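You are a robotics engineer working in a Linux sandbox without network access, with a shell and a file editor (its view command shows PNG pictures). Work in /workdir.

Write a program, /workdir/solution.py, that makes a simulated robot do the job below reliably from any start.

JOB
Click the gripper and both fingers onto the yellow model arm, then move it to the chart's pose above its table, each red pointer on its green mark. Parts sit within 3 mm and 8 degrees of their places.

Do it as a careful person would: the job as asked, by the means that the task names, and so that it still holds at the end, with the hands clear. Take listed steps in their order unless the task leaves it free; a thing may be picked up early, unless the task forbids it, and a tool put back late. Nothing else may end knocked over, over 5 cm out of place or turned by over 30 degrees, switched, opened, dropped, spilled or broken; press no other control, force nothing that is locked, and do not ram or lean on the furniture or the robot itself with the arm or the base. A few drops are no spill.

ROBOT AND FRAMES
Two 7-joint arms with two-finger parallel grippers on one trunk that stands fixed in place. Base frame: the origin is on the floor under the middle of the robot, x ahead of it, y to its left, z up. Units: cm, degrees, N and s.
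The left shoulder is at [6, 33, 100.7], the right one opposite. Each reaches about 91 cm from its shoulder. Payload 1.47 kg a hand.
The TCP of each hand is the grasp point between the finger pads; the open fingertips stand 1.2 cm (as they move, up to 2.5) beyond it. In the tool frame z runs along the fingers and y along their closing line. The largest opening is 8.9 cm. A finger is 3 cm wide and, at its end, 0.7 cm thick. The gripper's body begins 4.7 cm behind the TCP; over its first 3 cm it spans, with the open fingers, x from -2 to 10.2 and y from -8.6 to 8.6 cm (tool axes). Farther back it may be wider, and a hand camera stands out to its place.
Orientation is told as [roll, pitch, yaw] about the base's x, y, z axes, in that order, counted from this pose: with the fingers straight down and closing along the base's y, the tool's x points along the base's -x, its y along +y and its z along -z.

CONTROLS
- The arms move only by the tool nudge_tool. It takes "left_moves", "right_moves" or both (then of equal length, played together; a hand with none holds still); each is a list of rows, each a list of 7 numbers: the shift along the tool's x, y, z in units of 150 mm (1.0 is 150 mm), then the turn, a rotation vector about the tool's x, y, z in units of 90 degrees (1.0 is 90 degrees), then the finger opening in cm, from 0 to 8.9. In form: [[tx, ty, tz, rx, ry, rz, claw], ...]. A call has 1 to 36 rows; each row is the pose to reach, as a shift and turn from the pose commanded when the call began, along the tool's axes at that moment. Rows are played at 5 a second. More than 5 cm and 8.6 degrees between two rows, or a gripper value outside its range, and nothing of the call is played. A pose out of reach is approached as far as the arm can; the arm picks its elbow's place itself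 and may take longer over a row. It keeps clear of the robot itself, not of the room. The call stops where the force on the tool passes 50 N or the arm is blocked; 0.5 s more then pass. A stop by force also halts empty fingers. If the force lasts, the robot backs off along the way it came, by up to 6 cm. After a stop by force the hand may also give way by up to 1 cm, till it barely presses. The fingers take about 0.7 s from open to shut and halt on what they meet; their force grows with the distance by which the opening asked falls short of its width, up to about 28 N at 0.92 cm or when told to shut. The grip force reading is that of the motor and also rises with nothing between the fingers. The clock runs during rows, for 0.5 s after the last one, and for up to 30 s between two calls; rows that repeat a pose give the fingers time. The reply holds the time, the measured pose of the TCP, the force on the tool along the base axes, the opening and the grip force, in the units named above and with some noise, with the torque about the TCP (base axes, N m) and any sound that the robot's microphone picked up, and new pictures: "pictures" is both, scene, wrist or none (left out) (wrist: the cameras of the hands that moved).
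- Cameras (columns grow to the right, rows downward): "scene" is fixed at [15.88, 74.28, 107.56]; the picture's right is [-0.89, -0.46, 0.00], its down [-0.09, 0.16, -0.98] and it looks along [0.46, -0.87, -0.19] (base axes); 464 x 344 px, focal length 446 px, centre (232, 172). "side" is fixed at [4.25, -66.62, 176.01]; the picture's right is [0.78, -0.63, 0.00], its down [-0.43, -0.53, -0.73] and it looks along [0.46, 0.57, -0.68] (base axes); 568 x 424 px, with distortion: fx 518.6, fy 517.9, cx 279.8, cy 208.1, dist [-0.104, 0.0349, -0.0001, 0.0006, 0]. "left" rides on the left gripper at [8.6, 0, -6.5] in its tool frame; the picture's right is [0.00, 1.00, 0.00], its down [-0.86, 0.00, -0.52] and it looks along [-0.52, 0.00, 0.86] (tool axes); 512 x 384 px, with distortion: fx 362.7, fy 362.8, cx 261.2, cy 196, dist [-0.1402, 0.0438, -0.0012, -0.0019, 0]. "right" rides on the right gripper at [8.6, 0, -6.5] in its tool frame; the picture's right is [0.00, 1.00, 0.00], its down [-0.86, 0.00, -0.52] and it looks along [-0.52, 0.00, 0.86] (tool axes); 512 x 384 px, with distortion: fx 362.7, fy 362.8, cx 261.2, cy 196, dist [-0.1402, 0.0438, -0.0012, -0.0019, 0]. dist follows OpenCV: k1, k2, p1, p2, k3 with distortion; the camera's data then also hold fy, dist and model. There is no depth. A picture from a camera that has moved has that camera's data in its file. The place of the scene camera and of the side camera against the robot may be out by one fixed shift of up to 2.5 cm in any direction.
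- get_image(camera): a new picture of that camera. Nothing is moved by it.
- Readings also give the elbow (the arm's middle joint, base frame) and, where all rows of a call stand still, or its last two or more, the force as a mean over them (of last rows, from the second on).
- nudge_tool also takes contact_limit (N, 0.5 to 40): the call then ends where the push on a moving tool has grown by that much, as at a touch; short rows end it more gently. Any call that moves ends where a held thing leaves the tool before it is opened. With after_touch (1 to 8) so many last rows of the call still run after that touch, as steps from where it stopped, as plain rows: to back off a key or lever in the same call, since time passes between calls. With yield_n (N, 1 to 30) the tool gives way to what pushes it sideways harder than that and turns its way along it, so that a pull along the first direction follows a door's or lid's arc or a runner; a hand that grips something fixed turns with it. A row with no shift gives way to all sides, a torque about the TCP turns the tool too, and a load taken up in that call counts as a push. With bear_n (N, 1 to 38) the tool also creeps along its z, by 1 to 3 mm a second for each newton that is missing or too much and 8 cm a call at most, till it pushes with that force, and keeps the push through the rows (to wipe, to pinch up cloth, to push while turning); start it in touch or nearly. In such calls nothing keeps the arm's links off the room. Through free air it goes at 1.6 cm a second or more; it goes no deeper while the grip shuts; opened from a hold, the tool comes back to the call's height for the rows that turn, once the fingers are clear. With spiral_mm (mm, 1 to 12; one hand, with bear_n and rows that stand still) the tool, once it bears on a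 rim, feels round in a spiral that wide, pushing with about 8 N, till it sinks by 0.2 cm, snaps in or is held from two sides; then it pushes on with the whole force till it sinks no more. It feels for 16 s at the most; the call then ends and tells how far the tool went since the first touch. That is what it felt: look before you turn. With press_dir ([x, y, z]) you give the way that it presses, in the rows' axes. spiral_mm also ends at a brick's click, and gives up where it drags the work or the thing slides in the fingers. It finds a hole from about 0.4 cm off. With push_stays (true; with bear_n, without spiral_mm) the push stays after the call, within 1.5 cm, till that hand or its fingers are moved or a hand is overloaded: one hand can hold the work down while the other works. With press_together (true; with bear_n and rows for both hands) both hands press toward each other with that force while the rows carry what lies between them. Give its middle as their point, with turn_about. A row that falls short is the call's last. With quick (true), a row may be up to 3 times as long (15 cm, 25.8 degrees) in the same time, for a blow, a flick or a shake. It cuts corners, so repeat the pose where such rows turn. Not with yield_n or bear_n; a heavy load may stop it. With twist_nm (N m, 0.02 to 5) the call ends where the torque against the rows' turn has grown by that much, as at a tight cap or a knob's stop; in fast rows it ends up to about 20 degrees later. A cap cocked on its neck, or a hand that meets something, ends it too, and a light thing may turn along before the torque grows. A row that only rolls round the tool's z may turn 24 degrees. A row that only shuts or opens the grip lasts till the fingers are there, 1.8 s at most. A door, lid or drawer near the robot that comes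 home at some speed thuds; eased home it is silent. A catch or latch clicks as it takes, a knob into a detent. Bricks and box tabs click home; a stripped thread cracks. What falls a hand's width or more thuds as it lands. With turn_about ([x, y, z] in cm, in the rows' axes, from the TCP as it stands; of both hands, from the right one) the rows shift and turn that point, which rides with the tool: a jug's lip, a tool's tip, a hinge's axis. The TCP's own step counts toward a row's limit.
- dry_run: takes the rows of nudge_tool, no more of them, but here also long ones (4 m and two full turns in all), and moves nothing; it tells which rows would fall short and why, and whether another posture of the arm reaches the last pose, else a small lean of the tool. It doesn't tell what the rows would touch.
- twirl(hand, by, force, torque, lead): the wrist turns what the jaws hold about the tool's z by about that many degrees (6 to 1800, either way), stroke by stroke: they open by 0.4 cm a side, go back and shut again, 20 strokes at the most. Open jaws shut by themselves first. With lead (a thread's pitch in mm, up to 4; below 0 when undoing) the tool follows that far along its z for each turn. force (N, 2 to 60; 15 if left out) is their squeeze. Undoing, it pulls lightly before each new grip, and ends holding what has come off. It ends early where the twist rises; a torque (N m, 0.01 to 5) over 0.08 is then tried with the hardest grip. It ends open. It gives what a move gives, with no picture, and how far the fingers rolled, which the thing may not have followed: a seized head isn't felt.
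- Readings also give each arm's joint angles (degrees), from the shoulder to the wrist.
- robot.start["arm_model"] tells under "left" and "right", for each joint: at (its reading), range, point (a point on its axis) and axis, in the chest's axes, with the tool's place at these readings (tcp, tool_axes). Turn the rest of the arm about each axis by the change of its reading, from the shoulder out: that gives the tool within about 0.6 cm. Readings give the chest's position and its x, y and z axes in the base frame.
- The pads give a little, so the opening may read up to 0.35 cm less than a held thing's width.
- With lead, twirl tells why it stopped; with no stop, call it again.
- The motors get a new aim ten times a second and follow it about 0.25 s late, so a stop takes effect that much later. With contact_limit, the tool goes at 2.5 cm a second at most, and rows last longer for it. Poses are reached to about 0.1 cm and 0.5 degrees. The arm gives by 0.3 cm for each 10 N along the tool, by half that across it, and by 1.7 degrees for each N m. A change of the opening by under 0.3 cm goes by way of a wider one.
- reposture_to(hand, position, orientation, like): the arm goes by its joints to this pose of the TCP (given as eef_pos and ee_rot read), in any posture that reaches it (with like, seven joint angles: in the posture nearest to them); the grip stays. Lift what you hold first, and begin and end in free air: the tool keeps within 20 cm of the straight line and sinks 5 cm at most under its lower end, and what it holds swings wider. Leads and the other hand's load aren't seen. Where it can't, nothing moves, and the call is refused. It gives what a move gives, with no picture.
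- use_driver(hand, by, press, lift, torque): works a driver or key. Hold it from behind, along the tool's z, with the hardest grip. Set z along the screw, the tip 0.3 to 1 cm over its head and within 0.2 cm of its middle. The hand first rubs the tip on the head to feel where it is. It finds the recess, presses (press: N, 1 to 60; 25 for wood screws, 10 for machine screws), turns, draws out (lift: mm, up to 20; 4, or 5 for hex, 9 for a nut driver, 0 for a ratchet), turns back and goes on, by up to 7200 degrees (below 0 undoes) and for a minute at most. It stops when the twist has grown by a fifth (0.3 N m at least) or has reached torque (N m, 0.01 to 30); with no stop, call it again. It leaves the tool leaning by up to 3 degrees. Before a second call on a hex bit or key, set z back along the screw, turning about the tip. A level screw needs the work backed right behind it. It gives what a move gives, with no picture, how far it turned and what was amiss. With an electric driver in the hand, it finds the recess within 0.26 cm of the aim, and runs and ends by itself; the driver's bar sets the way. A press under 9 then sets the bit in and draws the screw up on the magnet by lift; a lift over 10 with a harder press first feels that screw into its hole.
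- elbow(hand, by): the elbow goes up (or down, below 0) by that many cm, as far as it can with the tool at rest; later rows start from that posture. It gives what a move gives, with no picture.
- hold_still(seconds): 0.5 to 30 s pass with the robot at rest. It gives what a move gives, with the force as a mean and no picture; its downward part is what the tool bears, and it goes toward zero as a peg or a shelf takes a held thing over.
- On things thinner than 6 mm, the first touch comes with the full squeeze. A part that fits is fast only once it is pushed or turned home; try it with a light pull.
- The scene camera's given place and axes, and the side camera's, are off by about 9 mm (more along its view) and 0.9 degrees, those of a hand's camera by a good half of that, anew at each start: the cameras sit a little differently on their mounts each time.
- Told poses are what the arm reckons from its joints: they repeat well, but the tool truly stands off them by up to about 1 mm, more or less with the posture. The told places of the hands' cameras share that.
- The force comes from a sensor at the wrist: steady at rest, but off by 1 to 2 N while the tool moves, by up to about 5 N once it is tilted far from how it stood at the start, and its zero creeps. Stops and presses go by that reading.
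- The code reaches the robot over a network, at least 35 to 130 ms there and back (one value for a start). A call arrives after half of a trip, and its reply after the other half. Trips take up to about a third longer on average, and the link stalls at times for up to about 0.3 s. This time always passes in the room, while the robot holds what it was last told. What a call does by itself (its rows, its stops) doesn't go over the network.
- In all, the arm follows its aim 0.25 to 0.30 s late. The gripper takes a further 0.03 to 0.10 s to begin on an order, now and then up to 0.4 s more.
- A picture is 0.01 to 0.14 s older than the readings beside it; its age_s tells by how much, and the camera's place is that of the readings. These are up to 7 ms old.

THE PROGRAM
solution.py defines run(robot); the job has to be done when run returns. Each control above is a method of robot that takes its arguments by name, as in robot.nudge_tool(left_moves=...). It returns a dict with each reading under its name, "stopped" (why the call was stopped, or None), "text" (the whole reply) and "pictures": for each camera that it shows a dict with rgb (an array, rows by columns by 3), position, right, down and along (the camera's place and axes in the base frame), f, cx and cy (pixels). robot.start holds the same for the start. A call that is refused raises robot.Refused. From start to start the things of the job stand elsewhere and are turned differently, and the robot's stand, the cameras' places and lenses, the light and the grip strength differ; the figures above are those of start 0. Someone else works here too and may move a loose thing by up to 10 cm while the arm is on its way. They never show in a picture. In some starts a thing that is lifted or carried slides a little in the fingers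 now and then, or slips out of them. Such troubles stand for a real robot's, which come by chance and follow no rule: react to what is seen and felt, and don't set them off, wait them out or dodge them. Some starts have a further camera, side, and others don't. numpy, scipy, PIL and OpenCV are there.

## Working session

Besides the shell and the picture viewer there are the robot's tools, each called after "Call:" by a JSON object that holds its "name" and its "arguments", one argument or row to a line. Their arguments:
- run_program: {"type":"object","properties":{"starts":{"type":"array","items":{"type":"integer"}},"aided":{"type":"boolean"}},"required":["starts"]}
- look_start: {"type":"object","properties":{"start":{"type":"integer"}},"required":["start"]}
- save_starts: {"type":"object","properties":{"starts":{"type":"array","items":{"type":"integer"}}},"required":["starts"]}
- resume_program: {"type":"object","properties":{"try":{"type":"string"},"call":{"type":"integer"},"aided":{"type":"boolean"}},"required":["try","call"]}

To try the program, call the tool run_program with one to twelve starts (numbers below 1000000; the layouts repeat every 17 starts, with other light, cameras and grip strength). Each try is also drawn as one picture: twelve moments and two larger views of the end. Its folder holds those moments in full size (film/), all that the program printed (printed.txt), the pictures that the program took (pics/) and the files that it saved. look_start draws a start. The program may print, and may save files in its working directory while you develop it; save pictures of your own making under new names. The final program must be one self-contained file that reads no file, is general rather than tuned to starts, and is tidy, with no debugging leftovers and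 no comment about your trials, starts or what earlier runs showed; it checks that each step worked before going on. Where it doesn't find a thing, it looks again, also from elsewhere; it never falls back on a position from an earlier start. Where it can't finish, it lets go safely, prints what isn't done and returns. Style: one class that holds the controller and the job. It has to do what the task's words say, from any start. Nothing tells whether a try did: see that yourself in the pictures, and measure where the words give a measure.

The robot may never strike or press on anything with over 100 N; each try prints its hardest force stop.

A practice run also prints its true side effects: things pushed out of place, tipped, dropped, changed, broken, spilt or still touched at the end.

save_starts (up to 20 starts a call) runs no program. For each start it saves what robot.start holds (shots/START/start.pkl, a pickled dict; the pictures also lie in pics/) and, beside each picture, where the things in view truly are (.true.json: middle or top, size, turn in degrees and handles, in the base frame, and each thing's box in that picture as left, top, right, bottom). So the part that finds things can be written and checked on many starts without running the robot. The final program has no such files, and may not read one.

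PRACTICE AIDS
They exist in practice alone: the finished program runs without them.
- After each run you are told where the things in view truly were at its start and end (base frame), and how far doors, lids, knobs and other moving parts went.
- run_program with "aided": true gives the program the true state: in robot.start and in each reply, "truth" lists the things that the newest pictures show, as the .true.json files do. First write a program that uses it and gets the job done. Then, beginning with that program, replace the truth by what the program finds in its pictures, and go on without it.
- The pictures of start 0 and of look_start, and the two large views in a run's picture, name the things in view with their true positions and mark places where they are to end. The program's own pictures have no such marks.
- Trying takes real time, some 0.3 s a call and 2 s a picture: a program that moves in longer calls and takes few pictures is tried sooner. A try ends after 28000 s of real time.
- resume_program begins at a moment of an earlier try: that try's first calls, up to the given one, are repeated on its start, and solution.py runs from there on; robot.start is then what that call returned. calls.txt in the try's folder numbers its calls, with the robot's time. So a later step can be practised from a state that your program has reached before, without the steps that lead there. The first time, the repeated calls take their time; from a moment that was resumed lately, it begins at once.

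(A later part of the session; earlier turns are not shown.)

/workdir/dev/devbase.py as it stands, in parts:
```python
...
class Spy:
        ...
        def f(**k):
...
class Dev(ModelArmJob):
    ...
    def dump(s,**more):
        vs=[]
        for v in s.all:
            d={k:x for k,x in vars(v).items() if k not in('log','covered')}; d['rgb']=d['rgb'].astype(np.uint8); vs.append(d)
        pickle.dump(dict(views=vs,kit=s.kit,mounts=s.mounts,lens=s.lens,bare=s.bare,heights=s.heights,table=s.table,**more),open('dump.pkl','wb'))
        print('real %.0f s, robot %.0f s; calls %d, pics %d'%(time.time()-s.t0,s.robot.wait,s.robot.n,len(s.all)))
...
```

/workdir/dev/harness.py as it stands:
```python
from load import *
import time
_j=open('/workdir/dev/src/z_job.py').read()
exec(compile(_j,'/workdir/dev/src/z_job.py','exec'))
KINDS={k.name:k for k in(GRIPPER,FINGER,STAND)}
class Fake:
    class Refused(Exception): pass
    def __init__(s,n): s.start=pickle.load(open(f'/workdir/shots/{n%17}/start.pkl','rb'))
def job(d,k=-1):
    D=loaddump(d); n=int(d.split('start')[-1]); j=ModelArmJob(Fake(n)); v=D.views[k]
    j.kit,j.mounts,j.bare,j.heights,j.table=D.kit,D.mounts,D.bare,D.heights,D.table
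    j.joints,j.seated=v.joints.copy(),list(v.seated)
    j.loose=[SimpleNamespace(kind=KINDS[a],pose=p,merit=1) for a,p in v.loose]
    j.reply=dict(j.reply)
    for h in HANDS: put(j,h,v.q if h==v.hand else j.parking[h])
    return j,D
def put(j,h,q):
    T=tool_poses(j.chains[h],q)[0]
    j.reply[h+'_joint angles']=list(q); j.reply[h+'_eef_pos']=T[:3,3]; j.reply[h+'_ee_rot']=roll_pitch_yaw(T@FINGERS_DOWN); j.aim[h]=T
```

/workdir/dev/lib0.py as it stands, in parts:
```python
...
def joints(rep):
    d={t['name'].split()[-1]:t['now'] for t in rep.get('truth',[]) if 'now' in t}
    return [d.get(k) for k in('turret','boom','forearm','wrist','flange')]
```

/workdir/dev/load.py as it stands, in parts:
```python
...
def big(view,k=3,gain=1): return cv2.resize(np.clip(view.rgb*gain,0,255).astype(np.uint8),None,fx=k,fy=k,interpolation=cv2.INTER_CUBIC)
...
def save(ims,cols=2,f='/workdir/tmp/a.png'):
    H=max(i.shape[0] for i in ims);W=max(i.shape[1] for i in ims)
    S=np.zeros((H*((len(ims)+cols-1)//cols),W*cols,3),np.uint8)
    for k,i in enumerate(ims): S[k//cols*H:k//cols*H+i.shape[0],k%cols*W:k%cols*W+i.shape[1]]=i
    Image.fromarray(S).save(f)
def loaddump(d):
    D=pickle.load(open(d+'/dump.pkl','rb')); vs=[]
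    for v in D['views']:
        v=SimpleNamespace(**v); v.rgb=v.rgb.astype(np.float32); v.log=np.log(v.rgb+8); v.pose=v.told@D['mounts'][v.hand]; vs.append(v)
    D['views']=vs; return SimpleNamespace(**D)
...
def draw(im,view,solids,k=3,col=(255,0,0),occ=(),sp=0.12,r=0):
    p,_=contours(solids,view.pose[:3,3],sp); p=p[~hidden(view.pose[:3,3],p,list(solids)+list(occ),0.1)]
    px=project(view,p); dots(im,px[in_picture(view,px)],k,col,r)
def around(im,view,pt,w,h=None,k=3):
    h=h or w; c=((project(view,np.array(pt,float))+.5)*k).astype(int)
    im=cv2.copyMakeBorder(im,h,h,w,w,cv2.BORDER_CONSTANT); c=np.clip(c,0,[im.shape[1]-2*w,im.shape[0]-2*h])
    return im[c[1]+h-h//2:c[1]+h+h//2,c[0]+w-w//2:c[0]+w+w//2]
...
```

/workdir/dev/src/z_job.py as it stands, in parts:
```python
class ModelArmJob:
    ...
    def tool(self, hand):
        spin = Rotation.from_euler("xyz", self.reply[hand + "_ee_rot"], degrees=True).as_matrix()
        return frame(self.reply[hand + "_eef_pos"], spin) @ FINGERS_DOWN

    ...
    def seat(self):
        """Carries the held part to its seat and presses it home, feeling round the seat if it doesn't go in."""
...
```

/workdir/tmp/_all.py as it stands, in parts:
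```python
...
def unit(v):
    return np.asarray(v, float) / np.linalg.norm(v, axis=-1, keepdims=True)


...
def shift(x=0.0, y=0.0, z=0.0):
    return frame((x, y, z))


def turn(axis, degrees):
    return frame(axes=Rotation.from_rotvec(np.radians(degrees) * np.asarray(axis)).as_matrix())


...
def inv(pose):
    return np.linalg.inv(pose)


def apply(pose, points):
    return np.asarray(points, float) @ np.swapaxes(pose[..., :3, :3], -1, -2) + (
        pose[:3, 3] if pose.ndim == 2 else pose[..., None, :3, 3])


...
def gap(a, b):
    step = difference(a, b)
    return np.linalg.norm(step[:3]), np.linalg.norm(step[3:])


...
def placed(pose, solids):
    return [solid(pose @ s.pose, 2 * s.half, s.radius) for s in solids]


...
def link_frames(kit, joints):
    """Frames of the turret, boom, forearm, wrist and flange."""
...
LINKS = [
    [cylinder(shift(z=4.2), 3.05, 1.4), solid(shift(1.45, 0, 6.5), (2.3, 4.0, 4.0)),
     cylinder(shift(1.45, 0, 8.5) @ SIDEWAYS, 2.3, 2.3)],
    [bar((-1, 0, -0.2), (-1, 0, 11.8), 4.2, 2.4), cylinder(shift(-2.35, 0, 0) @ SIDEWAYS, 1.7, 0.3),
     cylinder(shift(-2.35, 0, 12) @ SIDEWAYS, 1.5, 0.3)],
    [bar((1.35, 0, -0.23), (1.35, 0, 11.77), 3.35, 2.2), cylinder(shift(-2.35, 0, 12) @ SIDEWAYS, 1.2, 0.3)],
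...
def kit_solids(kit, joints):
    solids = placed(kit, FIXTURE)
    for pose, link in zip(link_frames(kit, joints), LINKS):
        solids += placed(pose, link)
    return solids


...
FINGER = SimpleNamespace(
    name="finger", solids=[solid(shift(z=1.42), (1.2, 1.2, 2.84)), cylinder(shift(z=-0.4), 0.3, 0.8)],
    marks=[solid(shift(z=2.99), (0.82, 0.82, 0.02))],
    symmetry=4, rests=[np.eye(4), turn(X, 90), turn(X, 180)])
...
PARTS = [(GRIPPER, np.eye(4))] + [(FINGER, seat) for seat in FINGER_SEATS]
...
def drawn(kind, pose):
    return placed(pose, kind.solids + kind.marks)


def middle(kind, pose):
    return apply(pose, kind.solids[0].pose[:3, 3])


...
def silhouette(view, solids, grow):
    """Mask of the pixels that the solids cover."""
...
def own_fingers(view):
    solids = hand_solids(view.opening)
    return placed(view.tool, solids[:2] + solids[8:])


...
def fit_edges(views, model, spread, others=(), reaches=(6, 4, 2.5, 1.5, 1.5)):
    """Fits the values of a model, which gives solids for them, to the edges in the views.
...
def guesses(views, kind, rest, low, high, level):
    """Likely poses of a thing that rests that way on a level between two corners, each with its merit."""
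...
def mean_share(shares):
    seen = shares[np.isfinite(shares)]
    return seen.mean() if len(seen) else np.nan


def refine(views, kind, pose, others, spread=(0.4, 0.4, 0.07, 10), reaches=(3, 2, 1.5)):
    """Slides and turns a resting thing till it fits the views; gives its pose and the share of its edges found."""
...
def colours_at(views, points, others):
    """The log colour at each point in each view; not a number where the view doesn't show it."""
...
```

View /workdir/tmp/a.png

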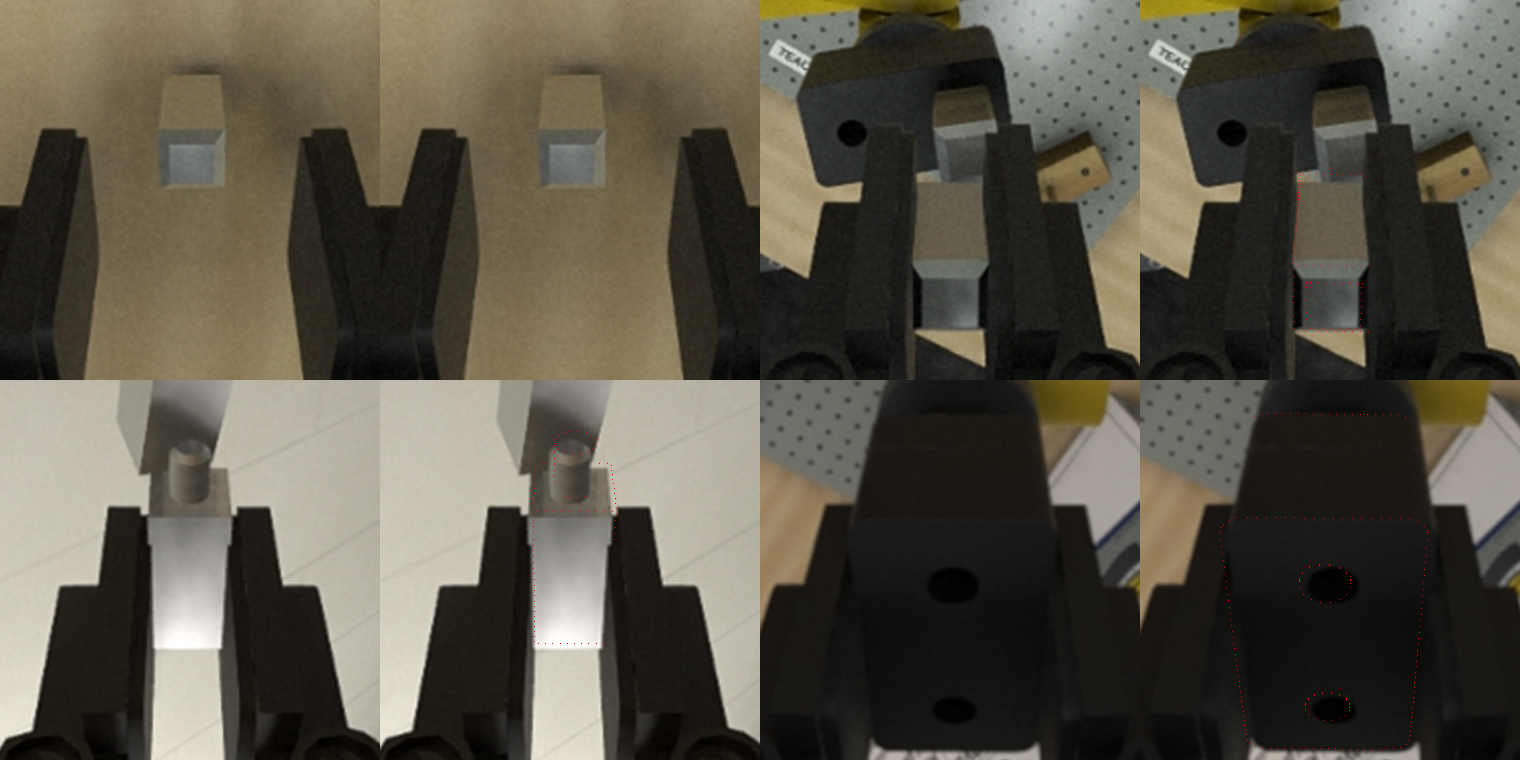

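```bash
cd /workdir; grep -E "^(take_stock|pick|shift_part|put_down)" runs/021_start19/log.txt | tail -n +24 | sed 's/parts block[^|]*|//' | cut -c1-170
cd dev; cat > t5.py <<'E'
from harness import *
ims=[]
D0=None
for d,k in [('021_start19',65),('021_start19',68),('021_start19',69),('021_start19',72),('021_start19',73),('021_start19',74),('021_start19',75),('021_start19',104)]:
    j,D=job('/workdir/runs/'+d,k); v=D.views[k]
    im=big(v,2); raw=im.copy()
    L=[(n,p) for n,p in D.views[k+ (1 if v.tag=='search_near' else 0)].loose if n=='finger']
    if v.held: L=[('finger',v.tool@v.held[1])]
    for n,p in L: draw(im,v,drawn(FINGER,p),2,(255,0,0),own_fingers(v))
    c=middle(FINGER,L[0][1]); print(k,v.tag,L[0][1][:3,2])
    ims+= [np.hstack([around(raw,v,c,300,300,2),around(im,v,c,300,300,2)])]
save(ims,2)
E
python3 t5.py
```

```text
take_stock [417-417 v72 cpu 0]  finger [-21.03  -5.06] z0.0 m1.49 err [-0.26  0.33 -0.07] tilt 90/90
put_down [401-417 v72 cpu 1] 
shift_part [388-417 v72 cpu 3] 
pick [417-430 v74 cpu 0] (True, 'left', 'total 3.2 lean 0 open 3.4', array([0.47]), 1.2)
take_stock [460-460 v79 cpu 0]  finger [-21.22 -14.17] z0.0 m1.60 err [-0.53 -0.1  -0.05] tilt 90/90 | finger [-12.98  -0.28] z-1.0 m1.02 err [ 6.62 13.79  2.29] tilt 90/
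put_down [440-460 v79 cpu 1] 
pick [467-478 v83 cpu 0] (True, 'right', 'total 3.1 lean 0 open 3.4', array([0.6]), 1.2)
take_stock [506-506 v87 cpu 0]  finger [-12.98  -0.28] z-1.0 m1.02 err [ 6.82 13.89  2.29] tilt 90/180 | finger [-20.69 -12.91] z0.0 m1.49 err [-0.13  0.47 -0.1 ] tilt 90
put_down [486-506 v87 cpu 1] 
pick [558-568 v95 cpu 0] (True, 'left', 'total 2.6 lean 0 open 3.4', array([0.34]), 1.2)
take_stock [593-593 v99 cpu 0]  finger [-12.98  -0.28] z-1.0 m1.02 err [ 6.72 13.79  2.29] tilt 90/180 | finger [-21.37 -14.17] z0.0 m1.57 err [-0.57 -0.09 -0.07] tilt 90
put_down [573-593 v99 cpu 1] 
pick [600-615 v103 cpu 0] (True, 'left', 'total 2.5 lean 0 open 3.4', array([0.64]), 1.2)
take_stock [713-713 v123 cpu 0]  finger [-5.13 -8.66] z0.0 m1.42 err [-0.02 -0.02  0.01] tilt 90/90
pick [689-713 v123 cpu 1] (False, 'left', 'total 0.4 lean 0 open 3.4', array([0.23, 0.33,  nan]), None)
shift_part [689-713 v123 cpu 2] 
65 search_near [ 0.87 -0.5   0.  ]
68 pick [ 0.87 -0.5   0.  ]
69 pick [ 0.86 -0.51  0.  ]
72 search_near [ 0.7  -0.71  0.  ]
73 pick [ 0.7  -0.71  0.  ]
74 pick [ 0.71 -0.71  0.  ]
75 seat [ 0.05 -0.1   0.99]
104 seat [-0.  0.  1.]
```

View /workdir/tmp/a.png

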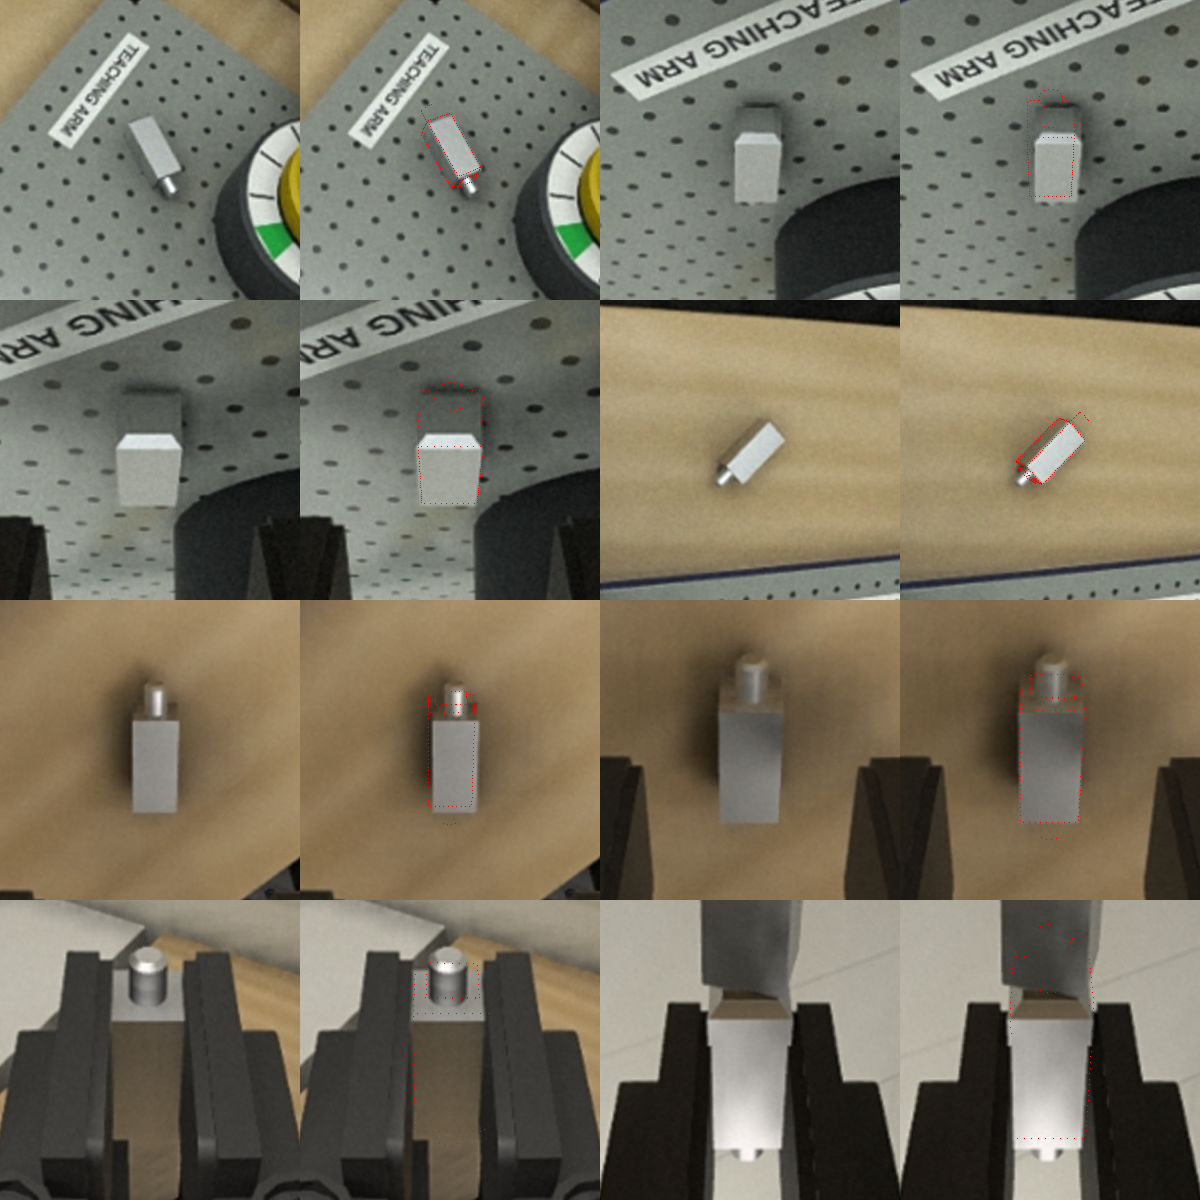

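```bash
cd /workdir/dev; cat > t7.py <<'E'
from harness import *
import itertools
def peg_contrast(views, pose, others):
    """How much the finger's peg, where that pose puts it, differs in colour from what lies beside it."""
    across = unit(np.cross(Z, pose[:3, 2]))
    points = apply(pose, [(0, 0, -depth) for depth in (0.35, 0.5, 0.65)])[:, None] + np.array([-0.6, -0.5, -0.2, -0.1, 0, 0.1, 0.2, 0.5, 0.6])[:, None] * across
    colours = colours_at(views, points.reshape(-1, 3), others + placed(pose, FINGER.solids[:1])).reshape(len(views), 3, 9, 3)
    beside = colours[:, :, [0, 1, 7, 8]]
    least = np.minimum(*[np.linalg.norm(colours[:, :, 2:7] - side.mean(2, keepdims=True), axis=-1).mean(2) for side in (beside[:, :, :2], beside[:, :, 2:])])
    return least
for d in sorted(glob.glob('/workdir/runs/0*')):
    if not os.path.exists(d+'/log.txt') or int(d.split('/')[-1][:3])<14 or not os.path.exists(d+'/dump.pkl'): continue
    if 'tilt 90/' not in open(d+'/log.txt').read(): continue
    j,D=job(d,0)
    groups=[(t,list(g)) for t,g in itertools.groupby(range(len(D.views)),lambda k:getattr(D.views[k],'tag',''))]
    for t,ks in groups:
        if t not in('survey','search_near','find_again') and not (t=='' and ks[0]==0): continue
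        views=[D.views[k] for k in ks[:10]]
        for tr in views[-1].truth:
            if tr['name'].endswith('finger') and tr.get('tilt')==90:
                c=np.array(tr['centre']); others=kit_solids(j.kit,views[0].joints)
                for v in views: v.covered=silhouette(v,own_fingers(v)+others[3:],2)
                g=guesses(views,FINGER,FINGER.rests[1],c[:2]-1,c[:2]+1,j.table+(c[2]>75))
                if not g: print(d,ks[0],'no guess'); continue
                pose=max(g,key=lambda x:x[0])[1]; centre=shift(*middle(FINGER,pose)); out=[]
                for o in (pose,centre@turn(Z,180)@inv(centre)@pose):
                    p,s=refine(views,FINGER,o,others)
                    pc=peg_contrast(views,p,others)
                    out.append((np.linalg.norm(apply(p,[0,0,1.1])-c),s,np.nanmean(pc),np.nanmean(pc,axis=1)))
                out.sort(key=lambda o:o[0])
                print(d[-11:],ks[0],' | '.join('e%.2f s%.2f peg %.2f %s'%o for o in out))
E
python3 t7.py 2>&1 | grep -v Warn | grep -v "out.append"
```

```text
020_start16 0 e0.05 s0.69 peg 0.52 [0.45  nan 0.34  nan  nan 0.6  0.68 0.68  nan 0.39] | e0.70 s0.62 peg 0.06 [0.06  nan  nan  nan  nan 0.04 0.07 0.06  nan  nan]
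021_start19 46 e0.32 s0.61 peg 0.49 [0.45 0.63 0.4 ] | e0.70 s0.56 peg 0.14 [0.08 0.27 0.03]
021_start19 56 e0.10 s0.73 peg 0.40 [0.44 0.45 0.31] | e0.76 s0.61 peg 0.07 [0.04 0.09 0.06]
021_start19 63 e0.19 s0.58 peg 0.79 [0.59 0.67 1.1 ] | e0.52 s0.59 peg 0.06 [0.13 0.02 0.03]
021_start19 70 e0.24 s0.56 peg 0.52 [0.42 0.3  0.82] | e0.43 s0.58 peg 0.11 [0.19 0.11 0.03]
021_start19 77 e0.19 s0.67 peg 0.43 [0.26 0.49 0.48] | e0.54 s0.70 peg 0.03 [0.04 0.03 0.03]
021_start19 85 e0.35 s0.58 peg 0.48 [0.47 0.38 0.6 ] | e0.50 s0.59 peg 0.12 [0.07 0.27 0.03]
021_start19 97 e0.14 s0.67 peg 0.45 [0.28 0.51 0.5 ] | e0.58 s0.69 peg 0.04 [0.06 0.04 0.03]
021_start19 121 e0.03 s0.60 peg 0.59 [0.54 0.63 0.61] | e0.68 s0.59 peg 0.06 [0.03 0.03 0.12]
021_start20 18 e0.09 s0.65 peg 0.55 [0.49 0.43 0.73] | e0.59 s0.62 peg 0.11 [0.17 0.08 0.1 ]
```

```bash
cd /workdir/dev; cat > t8.py <<'E'
from harness import *
rng=np.random.default_rng(1)
def slid(grip, v):
    centre = shift(*middle(KIND, grip))
    return shift(v[0], v[3] if len(v)>3 else 0, v[1]) @ centre @ turn(Y, v[2]) @ inv(centre) @ grip
def fitted(view,start,spread,reaches=(4,2.5,1.5)):
    values, shares = fit_edges([view], lambda v: drawn(KIND, view.tool @ slid(start,v)), spread, (), reaches)
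    return slid(start,values), np.nan_to_num(shares[0])
def measure(view,grip):
    g,s=fitted(view,grip,(0.04,0.04,0.7,0.04))
    down=-view.tool[2,:3]
    best=max((fitted(view,slid(grip,[far*down[0],far*down[2],tilt]),(0.1,0.1,3,0.04)) for far in np.arange(0.1,1.3,0.2) for tilt in(-10,0,10)),key=lambda f:f[1])
    return g,s,*best
t=time.time(); n=0
for d in sorted(glob.glob('/workdir/runs/02[01]_*')):
    if d.endswith('start19'): continue
    D=loaddump(d); out=[]
    for k,v in enumerate(D.views):
        if not v.held or (k and D.views[k-1].held): continue
        KIND=KINDS[v.held[0]]; G=v.held[1]
        g,s,g2,s2=measure(v,G); n+=2
        far=rng.uniform(0.2,1.0); down=-v.tool[2,:3]; G1=slid(G,[-far*down[0],-far*down[2],rng.normal(0,3)])
        a,sa,a2,sa2=measure(v,G1)
        e=lambda p:'%.2f/%.0f'%gap(g,p)
        print(d[-7:],v.held[0][:3],'none: %.2f %.2f %s | slide %.1f: %.2f %.2f %s'%(s,s2,e(g2),far,sa,sa2,e(a2)), '<<FALSE' if s2>s+0.12 and gap(g,g2)[0]>0.15 else '', '<<MISS' if not sa2>sa+0.12 else '')
print((time.time()-t)/n)
E
python3 t8.py 2>&1
```

```text
start12 gri none: 0.83 0.68 0.02/0 | slide 0.6: 0.14 0.83 0.02/0  
start12 fin none: 0.50 0.58 0.38/9 | slide 0.3: 0.18 0.58 0.17/2  
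start12 fin none: 0.59 0.63 0.08/1 | slide 0.4: 0.42 0.63 0.07/1  
start16 gri none: 0.71 0.71 0.01/0 | slide 0.9: 0.13 0.71 0.01/0  
start16 fin none: 0.67 0.70 0.16/1 | slide 0.6: 0.42 0.70 0.14/1  
start16 fin none: 0.63 0.69 0.07/1 | slide 0.8: 0.43 0.69 0.07/1  
_start5 gri none: 0.79 0.79 0.01/0 | slide 0.5: 0.23 0.79 0.01/0  
_start5 fin none: 0.61 0.65 0.15/1 | slide 0.4: 0.37 0.65 0.13/1  
_start5 fin none: 0.43 0.55 0.37/11 | slide 0.3: 0.36 0.51 0.07/0  
_start9 gri none: 0.63 0.63 0.01/0 | slide 0.4: 0.14 0.64 0.03/0  
_start9 fin none: 0.68 0.69 0.08/1 | slide 0.8: 0.29 0.69 0.08/1  
_start9 fin none: 0.82 0.83 0.22/0 | slide 0.6: 0.45 0.83 0.25/1  
start17 gri none: 0.79 0.79 0.00/0 | slide 1.0: 0.28 0.79 0.00/0  
start17 fin none: 0.57 0.55 0.31/9 | slide 0.6: 0.36 0.61 0.09/3  
start17 fin none: 0.91 0.92 0.09/0 | slide 0.3: 0.80 0.92 0.01/0  <<MISS
start18 gri none: 0.65 0.65 0.00/0 | slide 0.3: 0.36 0.65 0.01/0  
start18 fin none: 0.65 0.57 0.15/0 | slide 0.8: 0.33 0.66 0.05/2  
start18 fin none: 0.66 0.61 0.07/1 | slide 0.9: 0.37 0.66 0.01/0  
start20 gri none: 0.67 0.67 0.00/0 | slide 0.6: 0.14 0.67 0.01/0  
start20 fin none: 0.51 0.55 0.23/7 | slide 0.2: 0.44 0.63 0.04/0  
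start20 fin none: 0.60 0.59 0.25/7 | slide 0.9: 0.48 0.56 0.07/2  <<MISS
start21 gri none: 0.53 0.51 0.04/0 | slide 0.4: 0.10 0.53 0.08/0  
start21 fin none: 0.34 0.37 0.24/6 | slide 0.6: 0.22 0.41 0.67/14  
start21 fin none: 0.68 0.69 0.13/0 | slide 0.8: 0.29 0.70 0.10/3  
start22 gri none: 0.72 0.73 0.06/0 | slide 0.9: 0.15 0.73 0.02/0  
start22 fin none: 0.56 0.62 0.14/1 | slide 0.8: 0.17 0.64 0.32/1  
start22 fin none: 0.47 0.58 0.16/1 | slide 0.8: 0.37 0.57 0.12/0  
start23 gri none: 0.59 0.59 0.02/0 | slide 0.3: 0.27 0.58 0.01/0  
start23 fin none: 0.38 0.47 0.04/0 | slide 0.9: 0.22 0.42 0.02/0  
start23 fin none: 0.62 0.61 0.05/1 | slide 0.6: 0.46 0.63 0.01/0  
start24 gri none: 0.69 0.69 0.01/0 | slide 0.2: 0.68 0.69 0.03/0  <<MISS
start24 fin none: 0.34 0.38 0.07/2 | slide 0.8: 0.28 0.35 0.04/0  <<MISS
start24 fin none: 0.64 0.64 0.01/0 | slide 0.4: 0.34 0.64 0.01/0  
start25 gri none: 0.66 0.66 0.02/0 | slide 0.7: 0.11 0.66 0.03/0  
start25 fin none: 0.49 0.54 0.29/1 | slide 1.0: 0.19 0.54 0.21/1  
start25 fin none: 0.80 0.79 0.04/0 | slide 0.6: 0.22 0.80 0.05/0  
start26 gri none: 0.68 0.68 0.06/0 | slide 0.5: 0.20 0.69 0.03/0  
start26 fin none: 0.63 0.56 0.07/0 | slide 0.2: 0.59 0.66 0.09/1  <<MISS
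start26 fin none: 0.88 0.88 0.04/0 | slide 0.9: 0.50 0.79 0.47/7  
start27 gri none: 0.90 0.91 0.04/0 | slide 0.9: 0.38 0.91 0.03/0  
start27 fin none: 0.55 0.58 0.12/2 | slide 0.4: 0.22 0.57 0.18/10  
start27 fin none: 0.62 0.55 0.52/14 | slide 0.4: 0.36 0.62 0.02/0  
start28 gri none: 0.74 0.74 0.01/0 | slide 0.3: 0.16 0.74 0.01/0  
start28 fin none: 0.64 0.74 0.26/1 | slide 0.3: 0.39 0.74 0.32/1  
start28 fin none: 0.79 0.78 0.02/0 | slide 0.5: 0.70 0.79 0.01/0  <<MISS
0.1543345954683092
```

```bash
cd /workdir/dev; cat > t9.py <<'E'
from harness import *
import itertools
def parts_seen(self, views):
    """For each part, the share of its edges that the views show at its seat."""
    def flange(v):
        return shift(*v[:3]) @ link_frames(self.kit, self.joints)[4] @ turn(Z, v[3])

    def parts(pose, indices):
        return [s for index in indices for s in drawn(PARTS[index][0], pose @ PARTS[index][1])]

    model, there = kit_solids(self.kit, self.joints), set(np.flatnonzero(self.seated))
    values, _ = fit_edges(views, lambda v: placed(flange(v), LINKS[4][:1]) + parts(flange(v), there), (0.1, 0.1, 0.07, 1.5),
                          model[:-2], (10, 6, 4, 2.5, 1.5))
    head = flange(values)
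    return np.array([mean_share(fit_edges(views, lambda v: parts(head @ shift(*v), [index]), (0.04,) * 3,
                                          model[:-1] + parts(head, there - {index}), (3, 2, 1.5))[1]) for index in range(len(PARTS))])
S={}
for d in sorted(glob.glob('/workdir/runs/02[01]_*')):
    j,D=job(d,0)
    for (t,h),g in itertools.groupby(range(len(D.views)),lambda k:(D.views[k].tag,bool(D.views[k].held))):
        ks=list(g)
        if h or t not in('seat','inspect'): continue
        if d.endswith('start19') and ks[0]>30: continue
        if d.endswith('start24') and ks[0]>23: continue
        views=[D.views[k] for k in ks[:2]]; nxt=D.views[min(ks[0]+2,len(D.views)-1)]
        j.joints=views[0].joints.copy(); true=list(views[0].seated)
        if t=='inspect':
            tj={x['name'].split()[-1]:x['now'] for v in views for x in v.truth if 'now' in x}
            j.joints=np.array([tj.get(n,a) for n,a in zip(('turret','boom','forearm','wrist','flange'),j.joints)])+np.random.normal(0,0.4,5)
        for belief in ([true]+[[true[0],a,b] for a in(True,False) for b in (True,False) if true[0] and [a,b]!=true[1:]]+[[not true[0],False,False]])[:1 if t=='seat' else 9]:
            j.seated=belief; r=parts_seen(j,views)
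            for i in range(3):
                if i and not true[0]: continue
                S.setdefault((t,'block' if i==0 else 'finger',bool(true[i]),belief==true),[]).append(r[i])
for k in sorted(S):
    a=np.sort(np.array(S[k])); f=a[np.isfinite(a)]; print(k,len(a),'nan',len(a)-len(f),f[:5],f[-5:])
E
python3 t9.py 2>&1
```

```text
('inspect', 'block', False, False) 17 nan 0 [0.03 0.04 0.05 0.05 0.06] [0.17 0.18 0.19 0.22 0.26]
('inspect', 'block', False, True) 17 nan 0 [0.03 0.03 0.04 0.05 0.06] [0.16 0.17 0.18 0.19 0.22]
('inspect', 'block', True, False) 56 nan 0 [0.55 0.57 0.58 0.62 0.63] [0.83 0.83 0.84 0.86 0.88]
('inspect', 'block', True, True) 14 nan 0 [0.66 0.66 0.67 0.68 0.7 ] [0.77 0.78 0.82 0.83 0.88]
('inspect', 'finger', True, False) 112 nan 0 [0.25 0.26 0.27 0.27 0.28] [0.91 0.92 0.92 0.92 0.94]
('inspect', 'finger', True, True) 28 nan 0 [0.65 0.68 0.68 0.7  0.73] [0.9  0.91 0.91 0.92 0.94]
('seat', 'block', True, True) 47 nan 0 [0.73 0.73 0.76 0.76 0.77] [0.9  0.91 0.92 0.93 0.93]
('seat', 'finger', False, True) 48 nan 0 [0.   0.01 0.01 0.01 0.02] [0.22 0.22 0.23 0.23 0.24]
('seat', 'finger', True, True) 46 nan 0 [0.45 0.55 0.55 0.58 0.58] [0.87 0.88 0.89 0.91 0.92]
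```

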